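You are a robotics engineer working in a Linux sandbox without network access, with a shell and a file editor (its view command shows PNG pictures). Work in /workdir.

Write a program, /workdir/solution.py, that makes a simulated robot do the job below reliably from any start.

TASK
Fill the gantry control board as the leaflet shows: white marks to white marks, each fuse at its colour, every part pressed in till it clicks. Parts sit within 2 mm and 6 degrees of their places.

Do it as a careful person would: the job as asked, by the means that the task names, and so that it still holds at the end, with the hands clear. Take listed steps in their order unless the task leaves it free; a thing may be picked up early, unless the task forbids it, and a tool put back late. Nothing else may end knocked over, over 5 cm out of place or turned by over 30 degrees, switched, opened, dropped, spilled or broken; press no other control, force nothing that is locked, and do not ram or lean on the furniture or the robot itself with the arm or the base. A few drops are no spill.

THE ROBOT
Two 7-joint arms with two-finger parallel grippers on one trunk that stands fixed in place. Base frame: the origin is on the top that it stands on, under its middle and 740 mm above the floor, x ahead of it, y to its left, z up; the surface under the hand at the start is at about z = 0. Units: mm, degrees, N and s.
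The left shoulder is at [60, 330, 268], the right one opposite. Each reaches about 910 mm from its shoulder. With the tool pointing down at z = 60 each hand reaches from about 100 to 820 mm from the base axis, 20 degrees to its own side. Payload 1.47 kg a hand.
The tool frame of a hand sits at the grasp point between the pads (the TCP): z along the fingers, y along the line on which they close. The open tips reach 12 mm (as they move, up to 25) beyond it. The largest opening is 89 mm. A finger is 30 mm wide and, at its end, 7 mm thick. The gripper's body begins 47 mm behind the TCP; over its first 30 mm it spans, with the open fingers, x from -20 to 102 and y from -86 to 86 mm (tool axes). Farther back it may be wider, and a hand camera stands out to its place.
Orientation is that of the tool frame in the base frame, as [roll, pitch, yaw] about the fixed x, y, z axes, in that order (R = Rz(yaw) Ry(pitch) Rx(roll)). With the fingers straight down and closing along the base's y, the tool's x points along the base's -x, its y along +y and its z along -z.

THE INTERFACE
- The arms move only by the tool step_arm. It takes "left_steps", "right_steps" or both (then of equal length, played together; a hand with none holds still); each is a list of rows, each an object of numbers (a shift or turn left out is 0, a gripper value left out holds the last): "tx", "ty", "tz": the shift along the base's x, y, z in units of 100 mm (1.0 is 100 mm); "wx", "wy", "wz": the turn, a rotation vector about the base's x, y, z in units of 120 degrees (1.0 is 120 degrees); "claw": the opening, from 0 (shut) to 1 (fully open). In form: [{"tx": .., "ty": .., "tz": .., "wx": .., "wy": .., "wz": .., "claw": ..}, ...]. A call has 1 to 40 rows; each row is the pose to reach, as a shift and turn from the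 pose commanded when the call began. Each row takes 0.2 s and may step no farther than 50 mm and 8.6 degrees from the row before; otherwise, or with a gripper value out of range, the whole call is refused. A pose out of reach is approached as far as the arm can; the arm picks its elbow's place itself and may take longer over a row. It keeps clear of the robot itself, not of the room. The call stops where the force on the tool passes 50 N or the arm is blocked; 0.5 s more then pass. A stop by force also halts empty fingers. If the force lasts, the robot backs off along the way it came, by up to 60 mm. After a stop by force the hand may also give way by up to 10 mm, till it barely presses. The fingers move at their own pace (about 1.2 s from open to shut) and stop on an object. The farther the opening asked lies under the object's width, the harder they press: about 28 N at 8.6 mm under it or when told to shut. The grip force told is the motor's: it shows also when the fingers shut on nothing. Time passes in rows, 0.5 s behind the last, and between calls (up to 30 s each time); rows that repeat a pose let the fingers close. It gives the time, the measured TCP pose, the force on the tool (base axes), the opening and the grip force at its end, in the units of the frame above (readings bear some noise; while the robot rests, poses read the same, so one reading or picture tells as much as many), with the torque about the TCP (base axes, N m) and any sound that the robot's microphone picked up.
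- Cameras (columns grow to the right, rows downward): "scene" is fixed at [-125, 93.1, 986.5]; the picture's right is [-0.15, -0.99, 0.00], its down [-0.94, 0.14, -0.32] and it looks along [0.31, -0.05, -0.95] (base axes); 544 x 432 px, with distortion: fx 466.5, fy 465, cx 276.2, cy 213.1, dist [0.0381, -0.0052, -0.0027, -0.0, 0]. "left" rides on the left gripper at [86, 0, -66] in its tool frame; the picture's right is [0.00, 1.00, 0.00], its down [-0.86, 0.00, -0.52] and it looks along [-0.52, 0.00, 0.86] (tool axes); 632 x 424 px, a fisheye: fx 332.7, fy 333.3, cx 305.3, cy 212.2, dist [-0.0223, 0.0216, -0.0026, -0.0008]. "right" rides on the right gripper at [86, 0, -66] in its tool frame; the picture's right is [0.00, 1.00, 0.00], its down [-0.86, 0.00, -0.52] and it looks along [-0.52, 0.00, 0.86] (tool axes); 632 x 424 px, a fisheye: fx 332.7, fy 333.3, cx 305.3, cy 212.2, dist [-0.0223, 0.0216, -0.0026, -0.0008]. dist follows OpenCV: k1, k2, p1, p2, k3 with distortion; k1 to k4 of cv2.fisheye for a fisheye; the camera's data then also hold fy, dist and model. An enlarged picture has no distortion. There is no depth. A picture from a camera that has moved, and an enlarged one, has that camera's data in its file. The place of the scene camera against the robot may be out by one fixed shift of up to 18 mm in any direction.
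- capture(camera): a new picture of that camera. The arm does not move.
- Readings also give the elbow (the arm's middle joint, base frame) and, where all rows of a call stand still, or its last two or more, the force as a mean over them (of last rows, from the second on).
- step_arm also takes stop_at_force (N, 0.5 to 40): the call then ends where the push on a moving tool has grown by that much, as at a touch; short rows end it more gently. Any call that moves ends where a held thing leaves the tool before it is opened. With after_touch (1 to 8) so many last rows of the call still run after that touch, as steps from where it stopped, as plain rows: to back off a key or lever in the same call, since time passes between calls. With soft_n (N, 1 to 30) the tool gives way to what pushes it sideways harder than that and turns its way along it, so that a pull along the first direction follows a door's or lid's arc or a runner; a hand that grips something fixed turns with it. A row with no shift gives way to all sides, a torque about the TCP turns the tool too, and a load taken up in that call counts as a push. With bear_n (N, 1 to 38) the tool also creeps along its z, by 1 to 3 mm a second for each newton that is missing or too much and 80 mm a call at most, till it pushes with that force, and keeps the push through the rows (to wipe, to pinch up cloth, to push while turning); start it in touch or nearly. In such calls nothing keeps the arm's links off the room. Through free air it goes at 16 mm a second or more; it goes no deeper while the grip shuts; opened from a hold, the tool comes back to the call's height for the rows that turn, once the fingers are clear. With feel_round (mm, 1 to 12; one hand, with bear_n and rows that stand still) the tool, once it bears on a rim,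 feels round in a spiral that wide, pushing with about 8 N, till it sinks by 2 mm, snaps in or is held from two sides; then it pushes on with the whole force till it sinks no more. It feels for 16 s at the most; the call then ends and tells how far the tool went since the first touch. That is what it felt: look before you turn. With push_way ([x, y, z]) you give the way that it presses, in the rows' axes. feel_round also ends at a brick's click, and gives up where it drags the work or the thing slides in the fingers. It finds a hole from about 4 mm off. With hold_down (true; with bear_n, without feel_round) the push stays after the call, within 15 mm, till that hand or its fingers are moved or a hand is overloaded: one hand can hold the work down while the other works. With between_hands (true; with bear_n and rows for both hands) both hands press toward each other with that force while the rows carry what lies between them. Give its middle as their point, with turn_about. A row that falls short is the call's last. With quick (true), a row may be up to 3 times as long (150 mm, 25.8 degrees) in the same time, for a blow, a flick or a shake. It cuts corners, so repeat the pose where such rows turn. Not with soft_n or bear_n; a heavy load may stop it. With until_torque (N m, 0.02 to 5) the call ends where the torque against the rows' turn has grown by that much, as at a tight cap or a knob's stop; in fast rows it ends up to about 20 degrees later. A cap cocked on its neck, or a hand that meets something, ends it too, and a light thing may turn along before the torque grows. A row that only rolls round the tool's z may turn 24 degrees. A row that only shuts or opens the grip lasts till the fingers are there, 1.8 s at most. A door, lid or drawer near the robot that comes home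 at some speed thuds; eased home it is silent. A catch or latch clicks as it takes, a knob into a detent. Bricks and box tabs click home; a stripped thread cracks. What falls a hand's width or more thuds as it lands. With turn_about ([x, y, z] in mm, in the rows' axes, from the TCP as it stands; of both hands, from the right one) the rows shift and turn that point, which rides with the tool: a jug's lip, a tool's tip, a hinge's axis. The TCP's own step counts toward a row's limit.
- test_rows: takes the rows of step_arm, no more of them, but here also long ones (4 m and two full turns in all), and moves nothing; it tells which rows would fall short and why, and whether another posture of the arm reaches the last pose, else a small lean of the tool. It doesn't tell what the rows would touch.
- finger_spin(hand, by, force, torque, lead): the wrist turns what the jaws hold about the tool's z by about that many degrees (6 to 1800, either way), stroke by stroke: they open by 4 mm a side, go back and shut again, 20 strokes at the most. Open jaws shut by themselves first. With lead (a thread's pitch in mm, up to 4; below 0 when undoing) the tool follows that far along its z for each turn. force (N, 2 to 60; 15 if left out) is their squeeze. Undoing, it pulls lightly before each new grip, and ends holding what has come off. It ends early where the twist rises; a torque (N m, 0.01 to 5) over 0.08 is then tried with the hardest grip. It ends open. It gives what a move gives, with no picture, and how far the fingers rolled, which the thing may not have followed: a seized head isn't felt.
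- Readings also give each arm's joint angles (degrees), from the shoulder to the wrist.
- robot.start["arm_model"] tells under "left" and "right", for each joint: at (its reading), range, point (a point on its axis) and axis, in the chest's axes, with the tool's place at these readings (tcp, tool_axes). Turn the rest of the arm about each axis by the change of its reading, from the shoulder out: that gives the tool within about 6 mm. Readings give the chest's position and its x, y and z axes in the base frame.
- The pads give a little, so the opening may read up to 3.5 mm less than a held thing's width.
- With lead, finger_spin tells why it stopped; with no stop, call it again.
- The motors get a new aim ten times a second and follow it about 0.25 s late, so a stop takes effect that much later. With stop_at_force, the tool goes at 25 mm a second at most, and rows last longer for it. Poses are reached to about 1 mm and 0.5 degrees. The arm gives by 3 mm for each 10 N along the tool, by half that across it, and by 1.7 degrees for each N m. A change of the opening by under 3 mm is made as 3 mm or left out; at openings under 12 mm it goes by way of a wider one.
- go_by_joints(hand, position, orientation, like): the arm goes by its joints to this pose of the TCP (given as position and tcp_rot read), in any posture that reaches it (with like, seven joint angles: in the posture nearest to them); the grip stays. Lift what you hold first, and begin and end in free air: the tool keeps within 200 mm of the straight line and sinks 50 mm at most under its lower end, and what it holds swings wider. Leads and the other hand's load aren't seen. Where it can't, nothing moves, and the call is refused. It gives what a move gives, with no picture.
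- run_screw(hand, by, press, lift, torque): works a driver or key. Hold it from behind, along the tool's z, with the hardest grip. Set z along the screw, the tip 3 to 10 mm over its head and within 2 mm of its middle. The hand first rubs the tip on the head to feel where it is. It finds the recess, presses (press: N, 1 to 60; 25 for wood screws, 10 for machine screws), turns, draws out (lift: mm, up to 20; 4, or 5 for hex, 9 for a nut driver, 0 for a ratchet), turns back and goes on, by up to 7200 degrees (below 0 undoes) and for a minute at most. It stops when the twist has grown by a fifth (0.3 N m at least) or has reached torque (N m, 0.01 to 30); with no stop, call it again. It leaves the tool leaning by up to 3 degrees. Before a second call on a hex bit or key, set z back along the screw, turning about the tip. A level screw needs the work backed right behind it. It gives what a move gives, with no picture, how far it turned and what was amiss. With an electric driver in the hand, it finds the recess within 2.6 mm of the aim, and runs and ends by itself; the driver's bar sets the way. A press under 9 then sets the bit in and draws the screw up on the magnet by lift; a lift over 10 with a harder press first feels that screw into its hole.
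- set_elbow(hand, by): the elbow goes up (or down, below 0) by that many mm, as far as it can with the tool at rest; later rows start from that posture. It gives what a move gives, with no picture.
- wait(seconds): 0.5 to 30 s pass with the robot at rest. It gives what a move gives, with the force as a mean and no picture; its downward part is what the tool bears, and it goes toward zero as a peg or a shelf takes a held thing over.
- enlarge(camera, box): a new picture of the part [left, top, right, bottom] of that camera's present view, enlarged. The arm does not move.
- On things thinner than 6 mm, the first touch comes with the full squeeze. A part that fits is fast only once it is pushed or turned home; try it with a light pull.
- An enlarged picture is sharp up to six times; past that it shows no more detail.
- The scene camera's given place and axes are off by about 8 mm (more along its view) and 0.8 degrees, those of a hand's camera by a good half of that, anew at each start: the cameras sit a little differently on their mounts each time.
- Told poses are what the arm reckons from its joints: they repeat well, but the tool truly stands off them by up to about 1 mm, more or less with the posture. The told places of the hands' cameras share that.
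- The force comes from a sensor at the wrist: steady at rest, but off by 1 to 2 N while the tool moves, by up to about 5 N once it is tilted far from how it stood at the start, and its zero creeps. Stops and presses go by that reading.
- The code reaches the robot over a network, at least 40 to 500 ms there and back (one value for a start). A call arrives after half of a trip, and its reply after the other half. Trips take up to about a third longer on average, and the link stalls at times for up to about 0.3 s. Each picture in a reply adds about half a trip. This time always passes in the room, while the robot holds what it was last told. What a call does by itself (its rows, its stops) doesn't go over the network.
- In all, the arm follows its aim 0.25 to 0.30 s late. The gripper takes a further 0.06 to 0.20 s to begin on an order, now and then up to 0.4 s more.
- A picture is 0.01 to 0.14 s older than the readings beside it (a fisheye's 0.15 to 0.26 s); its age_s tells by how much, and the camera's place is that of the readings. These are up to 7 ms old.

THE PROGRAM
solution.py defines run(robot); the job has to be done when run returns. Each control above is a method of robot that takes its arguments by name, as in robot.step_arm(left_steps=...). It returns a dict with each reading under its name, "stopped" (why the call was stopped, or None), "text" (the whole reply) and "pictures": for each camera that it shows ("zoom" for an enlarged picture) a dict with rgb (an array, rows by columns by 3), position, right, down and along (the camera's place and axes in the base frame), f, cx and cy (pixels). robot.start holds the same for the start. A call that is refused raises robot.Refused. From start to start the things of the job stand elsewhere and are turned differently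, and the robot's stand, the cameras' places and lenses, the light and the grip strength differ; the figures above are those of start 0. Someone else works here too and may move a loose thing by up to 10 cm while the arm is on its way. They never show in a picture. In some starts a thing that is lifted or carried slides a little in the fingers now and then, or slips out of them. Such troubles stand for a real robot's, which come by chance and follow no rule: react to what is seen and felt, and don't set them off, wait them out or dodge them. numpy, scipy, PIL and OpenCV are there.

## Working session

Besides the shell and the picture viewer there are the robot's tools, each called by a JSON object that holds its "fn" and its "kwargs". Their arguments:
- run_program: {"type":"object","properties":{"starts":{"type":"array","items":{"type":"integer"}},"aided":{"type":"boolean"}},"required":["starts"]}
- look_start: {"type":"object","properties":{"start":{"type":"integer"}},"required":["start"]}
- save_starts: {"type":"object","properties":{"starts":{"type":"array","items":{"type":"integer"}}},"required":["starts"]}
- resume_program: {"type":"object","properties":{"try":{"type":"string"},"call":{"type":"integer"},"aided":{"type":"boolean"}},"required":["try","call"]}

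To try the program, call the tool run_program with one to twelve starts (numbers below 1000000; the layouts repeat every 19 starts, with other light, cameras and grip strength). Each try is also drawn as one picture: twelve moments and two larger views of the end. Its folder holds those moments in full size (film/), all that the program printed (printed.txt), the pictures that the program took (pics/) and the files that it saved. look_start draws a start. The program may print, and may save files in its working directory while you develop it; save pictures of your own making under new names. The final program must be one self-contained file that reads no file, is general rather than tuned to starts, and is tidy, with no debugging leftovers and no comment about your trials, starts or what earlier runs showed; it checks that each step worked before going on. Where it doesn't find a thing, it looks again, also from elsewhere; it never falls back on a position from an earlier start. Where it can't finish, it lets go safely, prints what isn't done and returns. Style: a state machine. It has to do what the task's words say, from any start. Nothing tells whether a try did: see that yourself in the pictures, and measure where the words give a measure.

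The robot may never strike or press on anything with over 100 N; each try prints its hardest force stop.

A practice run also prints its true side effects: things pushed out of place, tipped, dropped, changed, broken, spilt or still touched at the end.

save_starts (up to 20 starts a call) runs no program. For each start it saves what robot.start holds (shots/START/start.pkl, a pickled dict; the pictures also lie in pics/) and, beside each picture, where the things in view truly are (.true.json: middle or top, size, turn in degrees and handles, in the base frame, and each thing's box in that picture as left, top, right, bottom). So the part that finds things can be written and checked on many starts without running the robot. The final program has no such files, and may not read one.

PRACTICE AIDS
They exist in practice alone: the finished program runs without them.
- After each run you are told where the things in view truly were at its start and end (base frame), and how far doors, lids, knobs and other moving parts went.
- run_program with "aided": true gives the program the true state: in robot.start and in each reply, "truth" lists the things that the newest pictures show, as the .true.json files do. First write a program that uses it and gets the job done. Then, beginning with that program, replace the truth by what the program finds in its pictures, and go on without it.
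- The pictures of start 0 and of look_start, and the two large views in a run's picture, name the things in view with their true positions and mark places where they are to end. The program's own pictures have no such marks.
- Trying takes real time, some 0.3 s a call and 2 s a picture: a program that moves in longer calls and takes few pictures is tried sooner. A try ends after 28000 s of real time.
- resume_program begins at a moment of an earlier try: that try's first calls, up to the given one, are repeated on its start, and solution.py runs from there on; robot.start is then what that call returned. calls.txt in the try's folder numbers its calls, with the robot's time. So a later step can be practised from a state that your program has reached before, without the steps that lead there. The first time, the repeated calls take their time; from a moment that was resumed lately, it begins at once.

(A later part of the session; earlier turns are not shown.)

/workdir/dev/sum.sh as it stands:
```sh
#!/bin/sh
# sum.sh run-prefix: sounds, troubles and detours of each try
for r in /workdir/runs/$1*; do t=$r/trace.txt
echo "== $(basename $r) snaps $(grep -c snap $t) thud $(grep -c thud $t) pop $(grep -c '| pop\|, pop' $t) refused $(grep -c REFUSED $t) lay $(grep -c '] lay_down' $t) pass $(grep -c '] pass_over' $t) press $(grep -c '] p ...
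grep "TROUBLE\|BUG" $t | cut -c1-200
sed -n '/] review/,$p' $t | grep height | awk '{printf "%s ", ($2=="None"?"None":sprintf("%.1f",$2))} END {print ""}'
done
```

```bash
cd /workdir; cat src/i_scout.py src/j_grasp.py
```

```text
# ------------------------------------------------------------ looking round

class Scout:
    """Takes the cameras round the table and keeps the bench up to date."""

    TILES = [(hand, np.array([x, y, 0.0])) for hand, ys in (('left', (425, 210)), ('right', (-5, -220)))
             for y, way in zip(ys, (1, -1)) for x in (130, 340, 530)[::way]]

    def __init__(self, mover):
        self.mover, self.rig, self.bench = mover, mover.rig, mover.bench
        self.mistaken, self.tours = [], 0

    def look(self, hand, point, radius, but=None):
        """A view that knows what stands in its way."""
        view = self.rig.look(hand, point, radius)
        if self.bench.leaflet is not None:
            view.blockers.append((CARD, self.bench.leaflet @ CARD_IN_LEAFLET))
        view.blockers += [(part.kind.shape, part.pose) for socket, part in self.bench.seated.items() if socket is not but]
        return view

    def overlook(self, hand, point, radius):
        """A wide view from high up, with the fingers opened out of its way."""
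        if self.rig.opening(hand) < FULL_OPENING - 5:
            self.rig.grip(hand, FULL_OPENING)
        return self.look(hand, point, radius)

    def tour(self):
        """Views of the whole table: from straight above at first, from a new side each later time."""
        slants, bearings = ((0, 15, 30), range(0, 360, 60)) if not self.tours else (
            (22, 10), [110 * self.tours + a for a in (-40, 0, 40)])
        self.tours += 1
        views = []
        for hand, spot in self.TILES:
            if works(self.mover.face, hand, spot, 430, slants, bearings, range(0, 360, 90)):
                views.append((hand, self.overlook(hand, spot, 165)))
        return views

    def calibrate_cameras(self):
        """Find how each camera sits on its hand, by looking at the board from all sides."""
        middle, views = apply(self.bench.board, BOARD.middle), []
        for hand in HANDS[::-1]:
            body, stations = self.mover.body(hand), []
            for bearing in range(0, 360, 72):
                pose = axes(level(bearing), -Z, np.r_[min(middle[0], 235), middle[1], 175] + 20 * level(bearing))
                posture = self.mover.posture(hand, pose, body)
                if posture and posture[1] < 3 and least_gap(posed(pose, body), self.bench.obstacles()) > Mover.AIR:
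                    stations.append((pose, posture[0]))
            way = np.sign(self.rig.joints(hand)[6]) or 1
            for pose, joints in sorted(stations, key=lambda station: -way * station[1][6]):
                if works(self.mover.go, hand, pose, joints):
                    views.append((hand, self.look(hand, middle, 135)))
        self.bench.board, self.rig.correction = calibrate(views, self.bench.board)

    def survey(self):
        """Find the board, the leaflet, the holder and the loose parts."""
        tour, errors = self.tour(), dict(self.rig.correction)
        views = [view for _, view in tour]
        if self.bench.leaflet is None:
            self.bench.board = find_flat(views, COARSE_BOARD)
            if self.bench.board is None:
                raise Trouble('the board is not in sight')
            self.bench.board[2, 3] = 0.0
            self.calibrate_cameras()
            for hand, view in tour:
                view.camera = view.camera @ inverse(errors[hand]) @ self.rig.correction[hand]
            self.bench.leaflet = find_leaflet(views)
            if self.bench.leaflet is None:
                raise Trouble('the leaflet is not in sight')
            for view in views:
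                view.blockers.append((CARD, self.bench.leaflet @ CARD_IN_LEAFLET))
        if self.bench.holder is None:
            self.bench.holder = find_holder(views)
        self.take_stock(views)

    def chance(self, part):
        """How far a sighting is to be believed: less on the crowded board, beyond the
        own bench and where nothing was found before, and not at all among others' things."""
        misleading = self.bench.off_board(part.middle) == 0 or not -370 < part.middle[1] - self.bench.board[1, 3] < 320
        wrong = sum(part.kind is other.kind and norm((part.middle - other.middle)[:2]) < 12 for other in self.mistaken)
        return 0.6 ** (misleading + wrong) * (point_gaps(part.middle[None], self.bench.tall_things()).min() > 0)

    def take_stock(self, views, near=None):
        """Add the parts that these views show to what is known. Weak sightings
        and those beyond the number still missing are kept as doubtful."""
        known = self.bench.loose
        seen = [part for view in views for part in find_parts(view, self.bench.missing(), self.bench)]
        for part in seen + known:
            part.worth *= self.chance(part) if part in seen else 0.5 if self.should_show(views, part) else 1.0
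        self.sort_out(seen, known)
        sure = [part for part in self.bench.loose if part.worth > 0.33 or part in known and not self.should_show(views, part)]
        for kind in self.bench.missing(sure):
            seen += self.glimpses(views, kind, sure, near)
        self.sort_out(seen, known)

    def sort_out(self, seen, known):
        self.bench.loose, self.bench.doubtful = [], []
        for part in distinct(part for part in seen + known if not self.bench.clashes(part)):
            if part.kind in self.bench.missing(self.bench.loose) and (part.worth > LEAST_WORTH or part in known):
                self.bench.loose.append(part)
            elif part in seen and part.worth > 0.08:
                self.bench.doubtful.append(part)

    def glimpses(self, views, kind, sure, near):
        """What may be a part that lies in an unusual way, at the spots
        of its colour; the nearer to a point, the likelier."""
        spots = []
        for view in views:
            for spot, strength in spots_of(view, kind, [*self.bench.seated.values(), *sure]):
                middle = view.at_height(view.project(spot), self.bench.floor(spot) + 0.4 * kind.shape.span)
                nearness = 1.0 if near is None else np.exp(-norm((spot - near)[:2]) / 600)
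                spots.append((min(0.7 + strength, 1.1) * nearness, view, Part(kind, about_middle(kind.shape, np.eye(4), middle))))
        spots.sort(key=lambda spot: -spot[0] * self.chance(spot[2]))
        found = [(weight, glimpse(view, kind, guess.middle)) for weight, view, guess in spots[:10]]
        return [replace(part, worth=weight * part.worth * self.chance(part)) for weight, part in found]

    @staticmethod
    def should_show(views, part):
        return any(view.shows(part.hull, 25).all() for view in views)

    @staticmethod
    def nearer_hand(point):
        return 'left' if point[1] > 20 else 'right'

    def search_near(self, point):
        """Look over the table round a point."""
        hand = self.nearer_hand(point)
        self.mover.face(hand, point, 380)
        self.take_stock([self.overlook(hand, point, 150)], point)

    def inspect(self, part):
        """Measure a part from three sides. Gives None where it is not there."""
        middle, views = part.middle, []
        nearer = self.nearer_hand(middle)
        hand = next((hand for hand in (nearer, OTHER[nearer]) if works(self.mover.face, hand, middle, 215, (28, 15, 40))), None)
        if hand is None:
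            return None
        views.append(self.overlook(hand, middle, 48))
        for side in heading(views[0].eye - middle) + np.array([120, 240]):
            if works(self.mover.face, hand, middle, 215, (30, 42, 18), side + np.array([0, -30, 30])):
                views.append(self.overlook(hand, middle, 48))
        return measure(views, part.kind, middle, self.bench)

    def confirmed(self, part, careful):
        """A sighting made sure of and entered as a loose part. Where nothing
        is there, the table round it is searched instead and None is given."""
        plain = not careful and part.worth > 0.45 and part.kind.rests[0] is Z and lean(part.pose[:3, 2]) < 10
        seen, trusted = part if plain else self.inspect(part), part in self.bench.loose
        (self.bench.loose if trusted else self.bench.doubtful).remove(part)
        if seen and not self.bench.clashes(seen):
            self.bench.loose.append(self.bench.grounded(seen))
            return self.bench.loose[-1]
        self.mistaken.append(part)
        if trusted:
            self.search_near(part.middle)
        return None


# ------------------------------------------------------------------ grasps

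STANDOFF = 26.0
LEAST_CONTACT, LEAST_SEATING_CONTACT = 11.0, 30.0
MOST_SEATING_LEAN = 27.0
# The room round a part as a grasp is tried: how much wider than the part the fingers
# open, how far they stay from other things, and what that costs.
ROOMS = ((13.0, 3.0, 0.0), (9.0, 2.0, 0.7), (6.0, 0.8, 2.0))


@dataclass(eq=False)
class Grasp:
    """A hold with the tool's pose and the held face's points, both in the part's frame."""
    hold: Hold
    tool: np.ndarray
    face: np.ndarray
    cost: float
    opening: float = 0.0

    def contact(self):
        """The area on which a pad bears."""
        x, _, z = apply(inverse(self.tool), self.face).T
        beyond = np.maximum(np.c_[np.abs(x) - PAD_HALF_WIDTH, z - tip_reach(self.hold.width)] + 3, 0)
        return self.hold.area * (np.linalg.norm(beyond, axis=1) < 3).mean()

    def squared(self, kind):
        """The grasp with the pads flat on the held faces and those midway between them."""
        on_sleeve = kind.round and not self.hold.spare
        across = unit(self.tool[:3, 1] * ((1, 1, 0) if on_sleeve else np.eye(3)[self.hold.axis]))
        position = self.tool[:3, 3] + across * (across @ (self.hold.middle - self.tool[:3, 3]))
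        along = unit(np.cross(self.tool[:3, 0], across))
        face = apply(turn(Z, heading(across) - 90), self.hold.points) if on_sleeve else self.face
        return replace(self, tool=axes(np.cross(across, along), along, position), face=face)

    def shifted_to(self, kind, tool):
        """The grasp with the tool at another pose on the part, which may be on other faces."""
        alike = [hold for hold in kind.holds if abs(hold.width - self.hold.width) < 2]
        hold = self.hold if kind.round else max(alike, key=lambda hold: abs(tool[hold.axis, 1]))
        return replace(self, hold=hold, tool=tool, face=self.face if kind.round else hold.points)

    def boxes(self, opening=None):
        """The room that the hand takes as it opens and shuts, in the tool's frame."""
        opening = opening or self.opening
        return np.vstack([finger_boxes(self.hold.width, opening), palm_boxes(opening)])


def approaches(kind, way, tilts, slides):
    """Grasps with the fingers pointing about this way (in the part's frame) and their
    tips just level with the held faces; the plainest first."""
    grasps = []
    for hold in kind.holds:
        rolls = (0,) if not kind.round else range(0, 180, 15) if abs(way[2]) > 0.9 else (heading(way),)
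        for roll, side, tilt in itertools.product(rolls, (1, -1), tilts):
            across, face = side * turn(Z, roll)[:3, hold.axis], apply(turn(Z, roll), hold.points)
            along = apply(turn(across, tilt), unit(way - (way @ across) * across))
            if along @ way > 0.55:
                tool = axes(np.cross(across, along), along, hold.middle)
                side_reach, _, top = apply(inverse(tool), face).min(0) / 0.92
                cost = (np.degrees(np.arccos(min(along @ way, 1))) / 22) ** 2 + 1.5 * hold.spare
                grasps += [Grasp(hold, tool @ shift(slide, 0, top - tip_reach(hold.width)), face, cost + abs(slide) / 15)
                           for slide in slides if abs(slide) + side_reach < PAD_HALF_WIDTH - 2]
    return sorted(grasps, key=lambda grasp: grasp.cost)


def sunk(kind, grasp, opening, obstacles, clearance):
    """An approach taken as deep as the obstacles (in the part's frame) let it go, or None."""
    hand, fingers = grasp.boxes(opening), finger_boxes(grasp.hold.width + 1, opening)

    def free(depth):
        tool = grasp.tool @ shift(z=depth)
        return (least_gap(posed(tool, hand), obstacles, 5) > clearance
                and (kind.round or box_gaps(posed(tool, fingers), kind.shape.boxes).min() > 0.4))

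    extent = np.ptp(apply(inverse(grasp.tool), grasp.face)[:, 2]) / 0.92
    depth = wanted = deepest = min(kind.grip_depth, extent + (4 if kind.round else 2))
    if not free(wanted):
        depth = 2.0
        if not free(depth):
            return None
        for _ in range(5):
            middle = (depth + deepest) / 2
            depth, deepest = (middle, deepest) if free(middle) else (depth, middle)
    grasp = Grasp(grasp.hold, grasp.tool @ shift(z=depth), grasp.face, grasp.cost, opening)
    if grasp.contact() < LEAST_CONTACT:
        return None
    grasp.cost += 30 / grasp.contact() + 4 * (1 - depth / wanted) ** 2
    return grasp


def widened(boxes, margin):
    """The boxes, grown sideways but not upward."""
    boxes = boxes.copy()
    boxes[:, 3:6] += margin * np.sqrt(np.maximum(1 - boxes[:, 12:15] ** 2, 0))
    return boxes


@dataclass(eq=False)
class Move:
    """A hand's pose with the joint angles for it, and the cost of the way that it belongs to."""
    cost: float
    hand: str
    pose: np.ndarray
    joints: np.ndarray
    grasp: Grasp = None


@dataclass
class Push:
    """The tool's first pose, its shift from there and the fingers' opening."""
    cost: float
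    pose: np.ndarray
    way: np.ndarray
    opening: float


def cheapest(moves):
    return min((move for move in moves if move), key=lambda move: move.cost, default=None)


class Planner:
    """Chooses how a part gets from where it lies into its socket."""

    PASSING, SETTING_DOWN = 2.5, 9.0

    def __init__(self, mover):
        self.mover, self.rig, self.bench = mover, mover.rig, mover.bench
        self.barred = []

    def bar(self, move, within=5.0):
        """Keep off a move that turned out not to work, and off those within some mm of it."""
        self.barred.append((move, within))

    def move(self, hand, pose, grasp=None):
        """The move to a pose while the other arm is parked, or None."""
        if any(hand == move.hand and (np.array(gap(pose, move.pose)) < (within, 9)).all() for move, within in self.barred):
            return None
        posture = self.mover.posture(hand, pose, hand_boxes(grasp.opening if grasp else 0))
        stretch = max(0, norm((pose[:3, 3] - self.rig.arms[hand].foot)[:2]) - 420) / 400
        return posture and Move(posture[1] + stretch, hand, pose, posture[0], grasp)

    def seating(self, hand, grasp, socket, obstacles):
        """The move that seats a part which is held like this, or None."""
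        tilt, moves = lean(-grasp.tool[:3, 2]), []
        if tilt > MOST_SEATING_LEAN or grasp.hold.spare or grasp.contact() < LEAST_SEATING_CONTACT:
            return None
        for half_turn in socket.kind.turns:
            pose = self.bench.board @ socket.seat @ turn(Z, half_turn) @ grasp.tool
            if least_gap(posed(pose, grasp.boxes(grasp.hold.width + 7)), obstacles, 5) > 0.3:
                moves.append(self.move(hand, pose, grasp))
        move = cheapest(moves)
        if move:
            stripe_hidden = socket.kind.round * (np.degrees(np.arccos(np.clip(-grasp.tool[1, 0], -1, 1))) / 35) ** 2
            off_centre = max(0, norm(apply(grasp.tool, tip_reach(grasp.hold.width) * Z)[:2]) - 7)
            move.cost += (tilt / 15) ** 2 + (45 / grasp.contact()) ** 2 + (off_centre / 8) ** 2 + stripe_hidden
        return move

    def takings(self, giver, given, socket, obstacles):
        """The grasps with which the other hand could take a part over and seat it; the best first."""
        kind, grasps = socket.kind, []
        giving = np.vstack([posed(given.tool @ shift(z=-back), given.boxes(given.hold.width + 9)) for back in (0, STANDOFF)])
        for grasp in approaches(kind, -Z, (0, -12, 12), (0, -6, 6)):
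            if grasps and grasp.cost > min(found.cost for found in grasps) + 0.5:
                break
            grasp = not grasp.hold.spare and sunk(kind, grasp, grasp.hold.width + 11, giving, 2.5)
            if grasp and least_gap(posed(grasp.tool @ shift(z=-STANDOFF), grasp.boxes()), giving, 9) > 6:
                seating = self.seating(OTHER[giver], grasp, socket, obstacles)
                if seating:
                    grasp.cost += seating.cost
                    grasps.append(grasp)
        return sorted(grasps, key=lambda grasp: grasp.cost)

    def onward_cost(self, hand, grasp, socket, obstacles):
        """What it takes to get a part that is held like this into its socket; with no socket, out of the way."""
        if not socket:
            return self.SETTING_DOWN
        seating = self.seating(hand, grasp, socket, obstacles)
        if seating:
            return min(seating.cost, self.SETTING_DOWN)
        takings = lean(-grasp.tool[:3, 2]) > 40 and self.takings(hand, grasp, socket, obstacles)
        return min(self.PASSING + takings[0].cost, self.SETTING_DOWN) if takings else self.SETTING_DOWN

    def picking(self, part, socket):
        """The best move to take a loose part, or None."""
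        obstacles, best = self.bench.obstacles(part), None
        near = obstacles[point_gaps(part.middle[None], obstacles)[0] < 200]
        around = [posed(inverse(part.pose), widened(near, margin)) for _, margin, _ in ROOMS]
        least_onward = self.SETTING_DOWN if not socket else self.PASSING + 0.5 if lean(part.pose[:3, 2]) > 75 else 0.0
        for approach in approaches(part.kind, -part.pose[2, :3], (0, -12, 12, -24, 24, -36, 36, -48, 48),
                                   (0, -6, 6, -12, 12, -17.5, 17.5, -22, 22)):
            if best and approach.cost + least_onward > best.cost - 0.5:
                break
            grasps = []
            for (wider, _, cost), boxes in zip(ROOMS, around):
                if not grasps or grasps[-1].cost > approach.cost + cost + 1.5:
                    grasp = sunk(part.kind, approach, approach.hold.width + wider, boxes, 0.4)
                    if grasp:
                        grasp.cost += cost
                        grasps.append(grasp)
            grasp = cheapest(grasps)
            for hand in HANDS if grasp else ():
                move = self.move(hand, part.pose @ grasp.tool, grasp)
                if move and not (best and move.cost + grasp.cost + least_onward > best.cost):
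                    move.cost += grasp.cost + self.onward_cost(hand, grasp, socket, obstacles)
                    best = cheapest([best, move])
        return best

    def pushes(self, part, way, obstacles):
        """The ways to push a part in one direction, with the shut fingers or with the lower one of
        a tilted hand. The more room the part has at the end, the less a push costs."""
        bottom, top = part.hull[:, 2].min(), part.hull[:, 2].max()
        shifts, backs = np.arange(0.0, 100.0, 3.0)[:, None] * way, np.arange(45.0, 0.0, -0.75)[:, None] * -way
        ends = np.r_[part.middle[:2], bottom + 2] + shifts
        room = point_gaps(ends, obstacles).min(1)
        costs = (np.maximum(part.kind.shape.span + 14 - room, 0) + shifts @ way / 20
                 + [3 * (self.bench.floor(end) < bottom - 3) for end in ends])
        slides = np.cumprod(room > min(room[0], *(np.ptp(part.hull @ level(a)) / 2 for a in range(0, 180, 10))) - 1)
        for tilt, roll, aside, tips in itertools.product((0, -18, 18), (90, 0), (0, -4, 4), {bottom + 2, max(bottom + 2, top - 4)}):
            opening, pose = FULL_OPENING * (tilt != 0), axes(level(heading(way) + roll), -Z) @ turn(X, tilt)
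            tip = apply(pose, (0, np.sign(tilt) * (opening + FINGER_THICKNESS) / 2, tip_reach(opening)))
            pose = placed(pose, np.r_[part.middle[:2], tips + abs(tilt) / 18] + aside * np.cross(Z, way) - tip)
            fingers = posed(pose, finger_boxes(opening, opening))
            back = backs[np.cumprod(gaps_along(fingers, backs, part.boxes) > 1.2).sum() - 1]
            free = np.cumprod(gaps_along(fingers, back + shifts[slides > 0], obstacles) > 0.4).sum()
            if free > 2:
                best = 2 + costs[2:free].argmin()
                cost = costs[best] + abs(tilt) / 12 + (roll == 0) + abs(aside) / 4 + (tips - bottom) / 10
                yield Push(cost, moved(pose, back), shifts[best] + 1.2 * way, opening)

    def nudging(self, part):
        """The best push for a part that is hemmed in, and the move to where it begins; or None."""
        obstacles = self.bench.obstacles(part)
        above = block(about(280, part.middle[0]), about(280, part.middle[1]), (part.hull[:, 2].min() + 1.5, 200))
        near = obstacles[box_gaps(obstacles, above[None])[:, 0] < 0]
        pushes = [push for bearing in range(0, 360, 15) for push in self.pushes(part, level(bearing), near)]
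        for push in sorted(pushes, key=lambda push: push.cost)[:60]:
            steps, palm = np.linspace(0 * push.way, push.way, 5), palm_boxes(push.opening)
            move = cheapest(self.move(hand, pose) for hand in HANDS for pose in (push.pose, push.pose @ turn(Z, 180))
                            if gaps_along(posed(pose, palm), steps, obstacles).min() > 2)
            if move:
                return push, move
        return None

    def meeting(self, giver, given, taken):
        """The giver's and the taker's moves for passing a part from one grasp to the other, or None."""
        taker, obstacles, options = OTHER[giver], self.bench.obstacles(), []
        inward, to_giver = {hand: -SIDE[hand] * Y for hand in HANDS}, inverse(taken.tool) @ given.tool
        for tilt, swivel, roll in itertools.product(range(0, 91, 15), (0, -25, 25), range(0, 360, 15)):
            taking = turn(Z, swivel) @ turn(np.cross(inward[taker], Z), tilt) @ axes(level(roll), -Z)
            ways = {taker: taking[:3, 2], giver: (taking @ to_giver)[:3, 2]}
            if ways[giver][2] < 0.2 and (tilt or not swivel):
                options.append((sum(norm(ways[hand] - unit(inward[hand] - Z + 0.2 * X)) ** 2 for hand in HANDS), taking))
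        places = [np.array([x, y, z]) for x, z in ((290, 105), (290, 150), (260, 210)) for y in (0, -60, -120)]
        risks = [place[2] / 100 + abs(place[1]) / 150 + max(0, 1.5 - self.bench.off_board(place) / 40) for place in places]
        best = None
        for count, (cost, taking) in enumerate(sorted(options, key=lambda option: option[0])):
            for risk, place in sorted(zip(risks, places), key=lambda option: option[0]):
                if best and (2 * cost + risk > best[0] - 0.5 or count > 40):
                    break
                poses = {taker: placed(taking, place), giver: placed(taking, place) @ to_giver}
                bodies = {taker: taken.boxes(), giver: given.boxes(given.hold.width + 9)}
                if all(least_gap(posed(poses[hand], bodies[hand]), obstacles) > Mover.AIR + 3 for hand in HANDS):
                    moves = [self.move(giver, poses[giver], given), self.move(taker, poses[taker], taken)]
                    if all(moves) and self.mover.room_between(
                            giver, moves[0].joints, bodies[giver], moves[1].joints, bodies[taker]) > Mover.AIR:
                        total = 2 * cost + risk + sum(move.cost for move in moves)
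                        best = min(best or (np.inf,), (total, *moves), key=lambda option: option[0])
        return best and best[1:]

    def setting_down(self, hand, kind, grasp):
        """The move that lays a held part on a free spot of the table, or None."""
        obstacles, rests, moves = self.bench.obstacles(), [], []
        ups = [unit(-grasp.tool[:3, 2] * (1, 1, 0) + 1e-6 * X)] if kind.round else [X, -X, Y, -Y, Z, -Z]
        for up in ups + [-grasp.tool[:3, 2]]:
            tilt, bottom = lean(-(tipped(up) @ grasp.tool)[:3, 2]), (kind.shape.hull @ up).min()
            hand_low = box_gaps(posed(shift(z=300) @ tipped(up) @ grasp.tool, grasp.boxes()), TABLE).min() - 300
            steady = kind.round or any(abs(up @ rest) > 0.99 for rest in kind.rests)
            rests.append(((tilt / 25) ** 2 + max(0, bottom - hand_low) + 3 * (not steady), shift(z=-min(bottom, hand_low)) @ tipped(up)))
        rest = min(rests, key=lambda option: option[0])[1]
        spots = np.array([(x, y, 40.0) for x in range(170, 460, 20) for y in range(-240, 420, 20)])
        room = point_gaps(spots * (1, 1, 0), obstacles[1:]).min(1)
        from_foot = np.min([np.linalg.norm(spots - arm.foot, axis=1) for arm in self.rig.arms.values()], axis=0)
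        cost = ((np.maximum(0, 70 - room) / 15) ** 2 + (np.maximum(0, 260 - from_foot) / 50) ** 2
                + np.linalg.norm(spots[:, :2] - (310, 60 * SIDE[hand] + 30), axis=1) / 120)
        for i in np.argsort(cost)[:30:3]:
            for yaw in range(-180, 180, 30):
                pose = shift(*spots[i, :2]) @ turn(Z, yaw) @ rest @ grasp.tool
                move = least_gap(posed(pose, grasp.boxes()), obstacles[1:]) > 8 and self.move(hand, pose, grasp)
                if move:
                    move.cost += cost[i] + abs(yaw) / 120
                    moves.append(move)
            if len(moves) > 12:
                break
        return cheapest(moves)

    def pressing(self, socket):
        """The move that sets the shut fingertips on a seated part, or None."""
        top = apply(self.bench.board @ socket.seat, (*socket.kind.holds[0].middle[:2], socket.kind.shape.high[2]))
        poses = [axes(level(yaw), -Z, top + tip_reach(0) * Z) for yaw in range(0, 360, 90)]
        obstacles = self.bench.obstacles(self.bench.seated[socket])
        return cheapest(self.move(hand, pose) for hand in HANDS for pose in poses
                        if least_gap(posed(pose, hand_boxes(0)), obstacles) > 2)
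```

```bash
cd /workdir; cat src/k_hands.py; dev/sum.sh 039
```

```text
# ---------------------------------------------------------- handling parts

class Hands:
    """Takes, passes, lays down and seats one part at a time."""

    # For each try at a socket: how far toward the camera it begins, as the part's place is least sure
    # that way; the push; and how widely the part feels round for its hole.
    TRIES = ((0, 28, 3), (1.2, 28, 3), (-1.2, 34, 3), (0, 34, 5))

    def __init__(self, mover, scout, planner):
        self.mover, self.scout, self.planner = mover, scout, planner
        self.rig, self.bench = mover.rig, mover.bench
        self.hand, self.kind, self.grasp = HANDS[0], None, None

    def note_hold(self, hand, kind=None, grasp=None):
        self.hand, self.kind, self.grasp = hand, kind, grasp
        for each in HANDS:
            self.mover.held[each] = Part(kind, inverse(grasp.tool)) if grasp and each == hand else None

    def held(self):
        """The held part as it now stands in the base frame."""
        return Part(self.kind, self.rig.tool(self.hand) @ inverse(self.grasp.tool))

    def grips(self, hand, hold):
        return max(hold.width - 4.0, 1.0) < self.rig.opening(hand) < hold.width + 1.5

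    def check_hold(self):
        if not self.grips(self.hand, self.grasp.hold):
            raise Trouble(f'the {self.kind.name} has slipped in the {self.hand} hand')

    def short_of(self, move, way):
        """The hand, the pose and the joint angles of a move that is shifted some way."""
        pose = moved(move.pose, way)
        joints = self.rig.arms[move.hand].solve(pose, move.joints)
        if joints is None:
            raise Trouble(f'the {move.hand} arm has no posture for that pose')
        return move.hand, pose, joints

    def adjust(self, hand, pose):
        """Make a short, exact move."""
        self.mover.swing(hand, pose, self.rig.joints(hand))

    def rise(self, hand, height):
        """Lift a hand: straight up if it can, else backward, else by the shoulder alone."""
        for up in (height, height / 2):
            for pose in (moved(self.rig.aim[hand], up * Z), self.rig.aim[hand] @ shift(z=-up)):
                if self.rig.reaches(hand, pose):
                    return self.rig.glide(hand, pose, 10.0)
        arm, now = self.rig.arms[hand], self.rig.joints(hand)
        joints = now - (0, height / 12, 0, 0, 0, 0, 0)
        return self.rig.swing(hand, arm.pose(joints) @ inverse(arm.pose(now)) @ self.rig.tool(hand), joints)

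    def close_in(self, hand, pose, beyond=0.0):
        """Slide the open fingers round a part. A touch near the end of the way is the floor under it."""
        if not self.rig.reaches(hand, pose):
            raise Trouble(f'the {hand} hand would meet the robot')
        if self.rig.feel(hand, pose @ shift(z=beyond)):
            short = apply(inverse(self.rig.tool(hand)), pose[:3, 3])[2]
            self.adjust(hand, self.rig.tool(hand) @ shift(z=-0.7 if short < 2.5 else -STANDOFF + short))
            if short >= 2.5:
                raise Trouble(f'the {hand} fingers met something {short:.0f} mm early')
        else:
            self.rig.check_arrival(hand, pose @ shift(z=beyond), None)

    def shut_on(self, hand, part, grasp):
        """Grip a part, and give the grasp as it came about."""
        self.rig.grip(hand, 0)
        if not self.grips(hand, grasp.hold):
            width = self.rig.opening(hand)
            self.rig.grip(hand, grasp.opening)
            raise Trouble(f'the {hand} fingers shut to {width:.0f} mm and not on the {part.kind.name}')
        astray = apply(inverse(part.pose @ grasp.tool), self.rig.tool(hand)[:3, 3])
        return replace(grasp, tool=grasp.tool @ shift(astray[0], 0, astray[2]))

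    def hover(self, move):
        """Bring the open fingers over a loose part."""
        self.rig.grip(move.hand, move.grasp.opening)
        self.mover.go(*self.short_of(move, -STANDOFF * move.pose[:3, 2]))

    def sight_loose(self, hand, part):
        """The part as it shows under the hovering fingers, or None where it is gone."""
        view = self.scout.look(hand, part.middle, part.kind.shape.span + 14)
        turns = [turn(Z, quarter + a) for quarter in (0, 90, 180, 270) for a in range(-12, 13, 4)]
        seen = followed(view, self.bench.grounded(part), resting(part), turns, 7)
        return seen if (seen.worth > 0.25 and seen.support > 0.52) or (seen.worth > 0.12 and seen.support > 0.7) else None

    def pick(self, part, move):
        hand, pose = move.hand, part.pose @ move.grasp.tool
        self.adjust(hand, pose @ shift(z=-STANDOFF))
        tips = box_gaps(posed(pose, move.grasp.boxes()), TABLE).min() - self.bench.floor(part.middle)
        self.close_in(hand, pose, 2.0 if -2 < tips < 1.5 else 0.0)
        self.note_hold(hand, part.kind, self.shut_on(hand, part, move.grasp))
        self.bench.loose.remove(part)
        self.rise(hand, 65)
        self.check_hold()

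    def nudge(self, part, push, move):
        """Push a loose part some way with the fingertips."""
        hand = move.hand
        self.rig.grip(hand, push.opening)
        self.mover.go(*self.short_of(move, -40 * move.pose[:3, 2]))
        self.close_in(hand, move.pose)
        self.rig.creep(hand, push.way, 6.0)
        self.adjust(hand, moved(self.rig.tool(hand), -1.5 * unit(push.way)))
        part.pose = moved(part.pose, (self.rig.tool(hand) - move.pose)[:3, 3] * (1, 1, 0))
        self.rig.glide(hand, self.rig.aim[hand] @ shift(z=-40), 10.0)

    def measure_held(self, view, play, least_support, doubting=False):
        """Measure how the part sits in the fingers, and if doubting, which way
        round it is. Tells whether it shows there as it should."""
        self.check_hold()
        self.grasp = self.grasp.squared(self.kind)
        tool = self.rig.tool(self.hand)
        seen = in_fingers(view, self.held(), tool, play)
        seen = righted(view, seen) if doubting else seen
        if seen.support > least_support:
            self.note_hold(self.hand, self.kind, self.grasp.shifted_to(self.kind, inverse(seen.pose) @ tool))
        return seen.support > least_support

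    def sight_held(self):
        view = self.scout.look(self.hand, self.held().middle, self.kind.shape.span + 8)
        return self.measure_held(view, 0.6, 0.45, True)

    def pass_over(self, giving, taking):
        """Pass the held part to the other hand."""
        giver, taker, grasp = giving.hand, taking.hand, taking.grasp
        self.mover.go(giver, giving.pose, giving.joints)
        self.check_hold()
        self.rig.grip(taker, grasp.opening)
        _, far, joints = self.short_of(taking, -(STANDOFF + 35) * taking.pose[:3, 2])
        self.mover.travel(taker, far, joints)
        try:
            taken = self.take_over(taking)
        except Trouble:
            self.rig.glide(taker, far, 10.0)
            raise
        self.rig.grip(giver, self.grasp.hold.width + 9)
        self.note_hold(taker, self.kind, taken)
        self.rig.glide(giver, self.rig.aim[giver] @ shift(z=-STANDOFF - 35), 10.0)
        self.check_hold()

    def take_over(self, taking):
        """Shut the free hand on the part that the other holds out to it."""
        taker, grasp, expected = taking.hand, taking.grasp, taking.pose @ inverse(taking.grasp.tool)
        self.adjust(taker, taking.pose @ shift(z=-STANDOFF))
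        part = self.held()
        view = self.scout.look(taker, part.middle, part.kind.shape.span + 10)
        view.blockers.append((finger_shape(self.rig.opening(self.hand)), self.rig.tool(self.hand)))
        part = followed(view, part, loose_in_roll(part, spring(1.0, 2.0)), [np.eye(4)], 5)
        if part.support < 0.4 or norm(part.middle - apply(expected, self.kind.shape.middle)) > (5 if part.support > 0.8 else 3):
            raise Trouble(f'the {self.kind.name} has slid in the {self.hand} hand')
        if part.kind.round:
            roll = heading(apply(inverse(placed(part.pose, (0, 0, 0))), expected[:3, 0]))
            grasp = replace(grasp, tool=turn(Z, roll) @ grasp.tool)
        self.adjust(taker, part.pose @ grasp.tool @ shift(z=-STANDOFF))
        self.close_in(taker, part.pose @ grasp.tool)
        return self.shut_on(taker, part, grasp)

    def lay_down(self, move):
        """Lay the held part on the table, and give it as it then lies."""
        hand = self.hand
        self.mover.go(*self.short_of(move, 35 * Z))
        self.rig.feel(hand, moved(move.pose, -3 * Z))
        if self.rig.tool(hand)[2, 3] > move.pose[2, 3] + 12:
            self.rise(hand, 30)
            raise Trouble('the spot on the table is not free')
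        self.bench.loose.append(self.held())
        self.let_go(10)
        return self.bench.loose[-1]

    def let_go(self, wider):
        """Open the fingers this much wider than the part, and lift them off it."""
        hand = self.hand
        self.rig.grip(hand, self.grasp.hold.width + wider)
        self.note_hold(hand)
        self.rise(hand, 35)

    def lower_and_let_go(self):
        """Set the held part down on whatever is under it."""
        tool = self.rig.tool(self.hand)
        self.rig.feel(self.hand, moved(tool, -tool[2, 3] * Z))
        self.let_go(10)

    def sight_board(self, view, part):
        """The board's pose as a close view shows it behind a part, or None."""
        view.blockers.append((part.kind.shape, part.pose))
        fit = fit_edges([view], BOARD, self.bench.board, spring((1.5, 1.5, 0.4), (0.1, 0.1, 0.2)), (2, 1, 0.5))
        view.blockers.pop()
        return fit.pose if fit.support > 0.3 else None

    def sight_socket(self, socket, move, play=0.3, least_support=0.5):
        """The tool's pose that seats the held part, from one picture of it and the socket."""
        view = self.scout.look(self.hand, (self.held().middle + apply(self.bench.board, socket.seat[:3, 3])) / 2, 46)
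        if not self.measure_held(view, play, least_support):
            raise Trouble(f'the {self.kind.name} does not show in the {self.hand} hand as it should')
        board = self.sight_board(view, self.held())
        if board is None:
            raise Trouble('the board does not show well')
        goal = min((board @ socket.seat @ turn(Z, a) @ self.grasp.tool for a in self.kind.turns),
                   key=lambda goal: gap(goal, move.pose)[1])
        if (np.array(gap(goal, move.pose)) > (6, 10)).any():
            self.rise(self.hand, 20)
            raise Trouble(f'the {self.kind.name} has shifted in the {self.hand} hand')
        return goal

    def insert(self, socket, move):
        """Put the held part into a socket and press it. Tells whether it clicked."""
        hand, pins, play = self.hand, -self.kind.shape.low[2], 0.3
        self.mover.go(*self.short_of(move, (pins + 10) * Z))
        goal = self.sight_socket(socket, move)
        for toward, force, search in self.TRIES:
            self.adjust(hand, moved(goal, (pins + 4) * Z))
            goal, play = self.sight_socket(socket, move, play), 1.5
            self.adjust(hand, moved(goal, (pins + 2.5) * Z + toward * unit(goal[:3, 0] * (1, 1, 0))))
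            if self.rig.bear(hand, force, 3, feel_round=search):
                return True
            if (self.rig.tool(hand) - goal)[2, 3] < pins / 2:
                goal = self.sight_socket(socket, replace(move, pose=goal), play, 0.2)
                if (self.rig.tool(hand) - goal)[2, 3] < pins / 2:
                    return False
            self.adjust(hand, moved(self.rig.tool(hand), 8 * Z))
        self.rise(hand, 20)
        raise Trouble(f'the {self.kind.name} does not enter {socket.name}')

    def height_seen(self, socket):
        """How far the part in a socket stands above its seat, as the hand's
        camera sees it; None where it does not show, or not the right way round."""
        part = self.bench.seated[socket]
        view = self.scout.look(self.hand, part.middle, 46, socket)
        board = self.sight_board(view, part)
        if board is None:
            return None
        seat, stiffness = board @ socket.seat, spring((0.15, 0.15, 2), (1.5, 1.5, 0.5))
        fits = [fit_edges([view], part.kind.shape, seat @ shift(z=z), stiffness, (1.6, 0.9, 0.5))
                for z in np.arange(0, 1 - part.kind.shape.low[2], 2.0)]
        seen = best_of(judged([view], part.kind, fit) for fit in fits)
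        if seen.worth < 0.25 or righted(view, seen) is not seen:
            return None
        return apply(inverse(seat), seen.middle)[2] - part.kind.shape.middle[2]

    def heights(self, socket):
        """The same from where the hand stands and then from two other sides, wherever the part shows."""
        middle = self.bench.seated[socket].middle
        for bearings in ((), (180, 135, 225), (90, 270, 0)):
            if bearings:
                self.hand = self.scout.nearer_hand(middle)
                in_sight = works(self.mover.face, self.hand, middle, 215, (30, 40), bearings)
            else:
                ahead = apply(inverse(self.rig.camera(self.hand)), middle)
                in_sight = norm(ahead) < 260 and lean(ahead) < 28
            height = self.height_seen(socket) if in_sight else None
            if height is not None:
                yield height

    def press_home(self, move):
        """Press a part down with the shut fingertips; the move is theirs with the part seated.
        Tells whether it clicked."""
        hand = move.hand
        self.rig.grip(hand, 0)
        self.mover.go(*self.short_of(move, 25 * Z))
        self.rig.feel(hand, move.pose)
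        clicked = self.rig.bear(hand, 30, 14, soft_n=4)
        self.rig.step(hand, self.rig.rows(hand, moved(self.rig.aim[hand], 45 * Z), 10.0))
        self.rig.grip(hand, 40)
        self.hand = hand
        return clicked
== 039_start1100 snaps 13 thud 0 pop 0 refused 1 lay 1 pass 6 press 1 search 4 survey 1 review 1 bears 14
  TROUBLE injected drop
  TROUBLE injected drop
  TROUBLE injected drop
  TROUBLE the right hand was stopped (right hand): the held thing left the tool; the commanded pose is now the measured one
1.0 0.8 0.9 0.8 None 0.5 0.4 0.7 0.7 0.9 0.6 0.3 0.4 0.3 
== 039_start1101 snaps 13 thud 1 pop 0 refused 2 lay 6 pass 10 press 0 search 6 survey 6 review 2 bears 13
  TROUBLE the spot on the table is not free
  TROUBLE injected drop
  TROUBLE injected drop
  TROUBLE injected drop
  TROUBLE injected drop
  TROUBLE injected drop
1.0 0.7 1.2 0.9 0.6 None 0.9 0.7 0.5 0.2 0.2 0.5 0.4 -0.2 0.4 0.8 1.5 0.8 None 0.7 0.8 0.3 0.5 None 0.6 0.2 0.5 0.4 0.6 
== 039_start1102 snaps 13 thud 0 pop 0 refused 3 lay 2 pass 15 press 0 search 12 survey 1 review 2 bears 13
  TROUBLE injected drop
  TROUBLE injected drop
  TROUBLE injected drop
  TROUBLE the left hand was stopped (left hand): the held thing left the tool; the commanded pose is now the measured one
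  TROUBLE the left hand was stopped (left hand): the held thing left the tool; the commanded pose is now the measured one
  TROUBLE the right hand was stopped (right hand): the held thing left the tool; the commanded pose is now the measured one
  TROUBLE the right fingers shut to 0 mm and not on the terminal block
  TROUBLE injected drop
  TROUBLE injected drop
  TROUBLE injected drop
  TROUBLE the right fingers shut to 14 mm and not on the red fuse
  TROUBLE injected drop
  TROUBLE the right hand was stopped in row 6 (right hand): the held thing left the tool; the commanded pose is now the measured one
  TROUBLE injected drop
0.9 0.7 0.3 0.5 0.5 0.5 1.1 0.2 -0.0 0.1 0.4 0.9 0.5 0.9 0.7 0.3 0.5 None 0.4 -0.3 0.5 None 0.2 0.1 0.2 0.4 0.3 0.4 
== 039_start1103 snaps 13 thud 0 pop 0 refused 2 lay 0 pass 10 press 0 search 6 survey 1 review 1 bears 13
  TROUBLE injected drop
  TROUBLE injected drop
  TROUBLE injected drop
  TROUBLE injected drop
  TROUBLE injected drop
1.2 0.7 0.5 None 0.8 0.4 0.7 0.6 0.3 0.1 0.5 None 0.4 0.2 -0.2 
== 039_start1104 snaps 13 thud 0 pop 0 refused 4 lay 3 pass 8 press 0 search 6 survey 1 review 1 bears 14
  TROUBLE injected drop
  TROUBLE injected drop
  TROUBLE injected drop
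  TROUBLE injected drop
0.9 1.0 0.9 0.3 None 0.5 0.8 0.9 0.7 -0.4 -0.2 0.2 0.5 0.3 
== 039_start1105 snaps 13 thud 0 pop 0 refused 2 lay 3 pass 7 press 0 search 8 survey 5 review 2 bears 13
  TROUBLE injected drop
  TROUBLE injected drop
  TROUBLE the right hand was stopped in row 7 (right hand): the held thing left the tool; the commanded pose is now the measured one
1.0 0.6 0.6 0.8 0.7 0.9 0.9 0.7 0.3 0.3 0.6 0.2 1.7 0.9 0.5 0.8 0.5 0.6 0.9 1.1 0.5 0.1 0.5 0.7 0.1 1.7 
== 039_start1106 snaps 13 thud 0 pop 0 refused 3 lay 0 pass 8 press 0 search 3 survey 1 review 1 bears 13
  TROUBLE injected drop
  TROUBLE injected drop
  TROUBLE injected drop
0.5 0.8 0.8 0.9 None 0.7 0.5 0.9 0.4 None 0.4 0.3 0.9 0.9 0.2 
== 039_start1107 snaps 13 thud 0 pop 0 refused 2 lay 3 pass 6 press 0 search 3 survey 1 review 1 bears 13
  TROUBLE injected drop
  TROUBLE injected drop
0.6 0.9 1.1 1.1 None 0.6 0.6 0.9 0.6 0.7 1.0 -0.0 0.5 -0.0 
== 039_start1108 snaps 13 thud 0 pop 0 refused 3 lay 6 pass 6 press 0 search 3 survey 1 review 1 bears 13
  TROUBLE injected drop
  TROUBLE injected drop
  TROUBLE injected drop
0.7 0.8 0.5 0.9 0.3 0.4 0.7 1.2 0.7 0.2 0.5 0.4 0.2 
== 039_start1109 snaps 13 thud 0 pop 0 refused 5 lay 4 pass 9 press 0 search 5 survey 1 review 1 bears 13
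  TROUBLE injected drop
  TROUBLE injected drop
  TROUBLE injected drop
  TROUBLE injected drop
  TROUBLE injected drop
1.1 0.7 0.4 0.8 0.5 0.6 0.6 0.7 0.5 0.7 0.7 0.4 0.4 
== 039_start1110 snaps 13 thud 0 pop 0 refused 2 lay 4 pass 8 press 2 search 4 survey 1 review 2 bears 15
  TROUBLE injected drop
  TROUBLE injected drop
  TROUBLE injected drop
  TROUBLE injected drop
3.9 4.1 0.5 0.6 0.6 0.6 0.3 2.7 None 1.8 0.8 0.5 None 0.5 0.4 0.1 0.6 0.4 0.5 0.3 0.6 -1.8 0.3 0.5 None 0.5 0.8 0.4 None 0.4 0.4 0.1 0.7 
== 039_start1111 snaps 13 thud 0 pop 0 refused 2 lay 2 pass 9 press 1 search 4 survey 1 review 1 bears 14
  TROUBLE injected drop
  TROUBLE injected drop
  TROUBLE injected drop
  TROUBLE the right hand was stopped (right hand): the held thing left the tool; the commanded pose is now the measured one
0.9 0.7 0.5 0.4 0.5 0.5 0.6 None 0.2 0.5 0.2 0.5 0.4 0.3 
```

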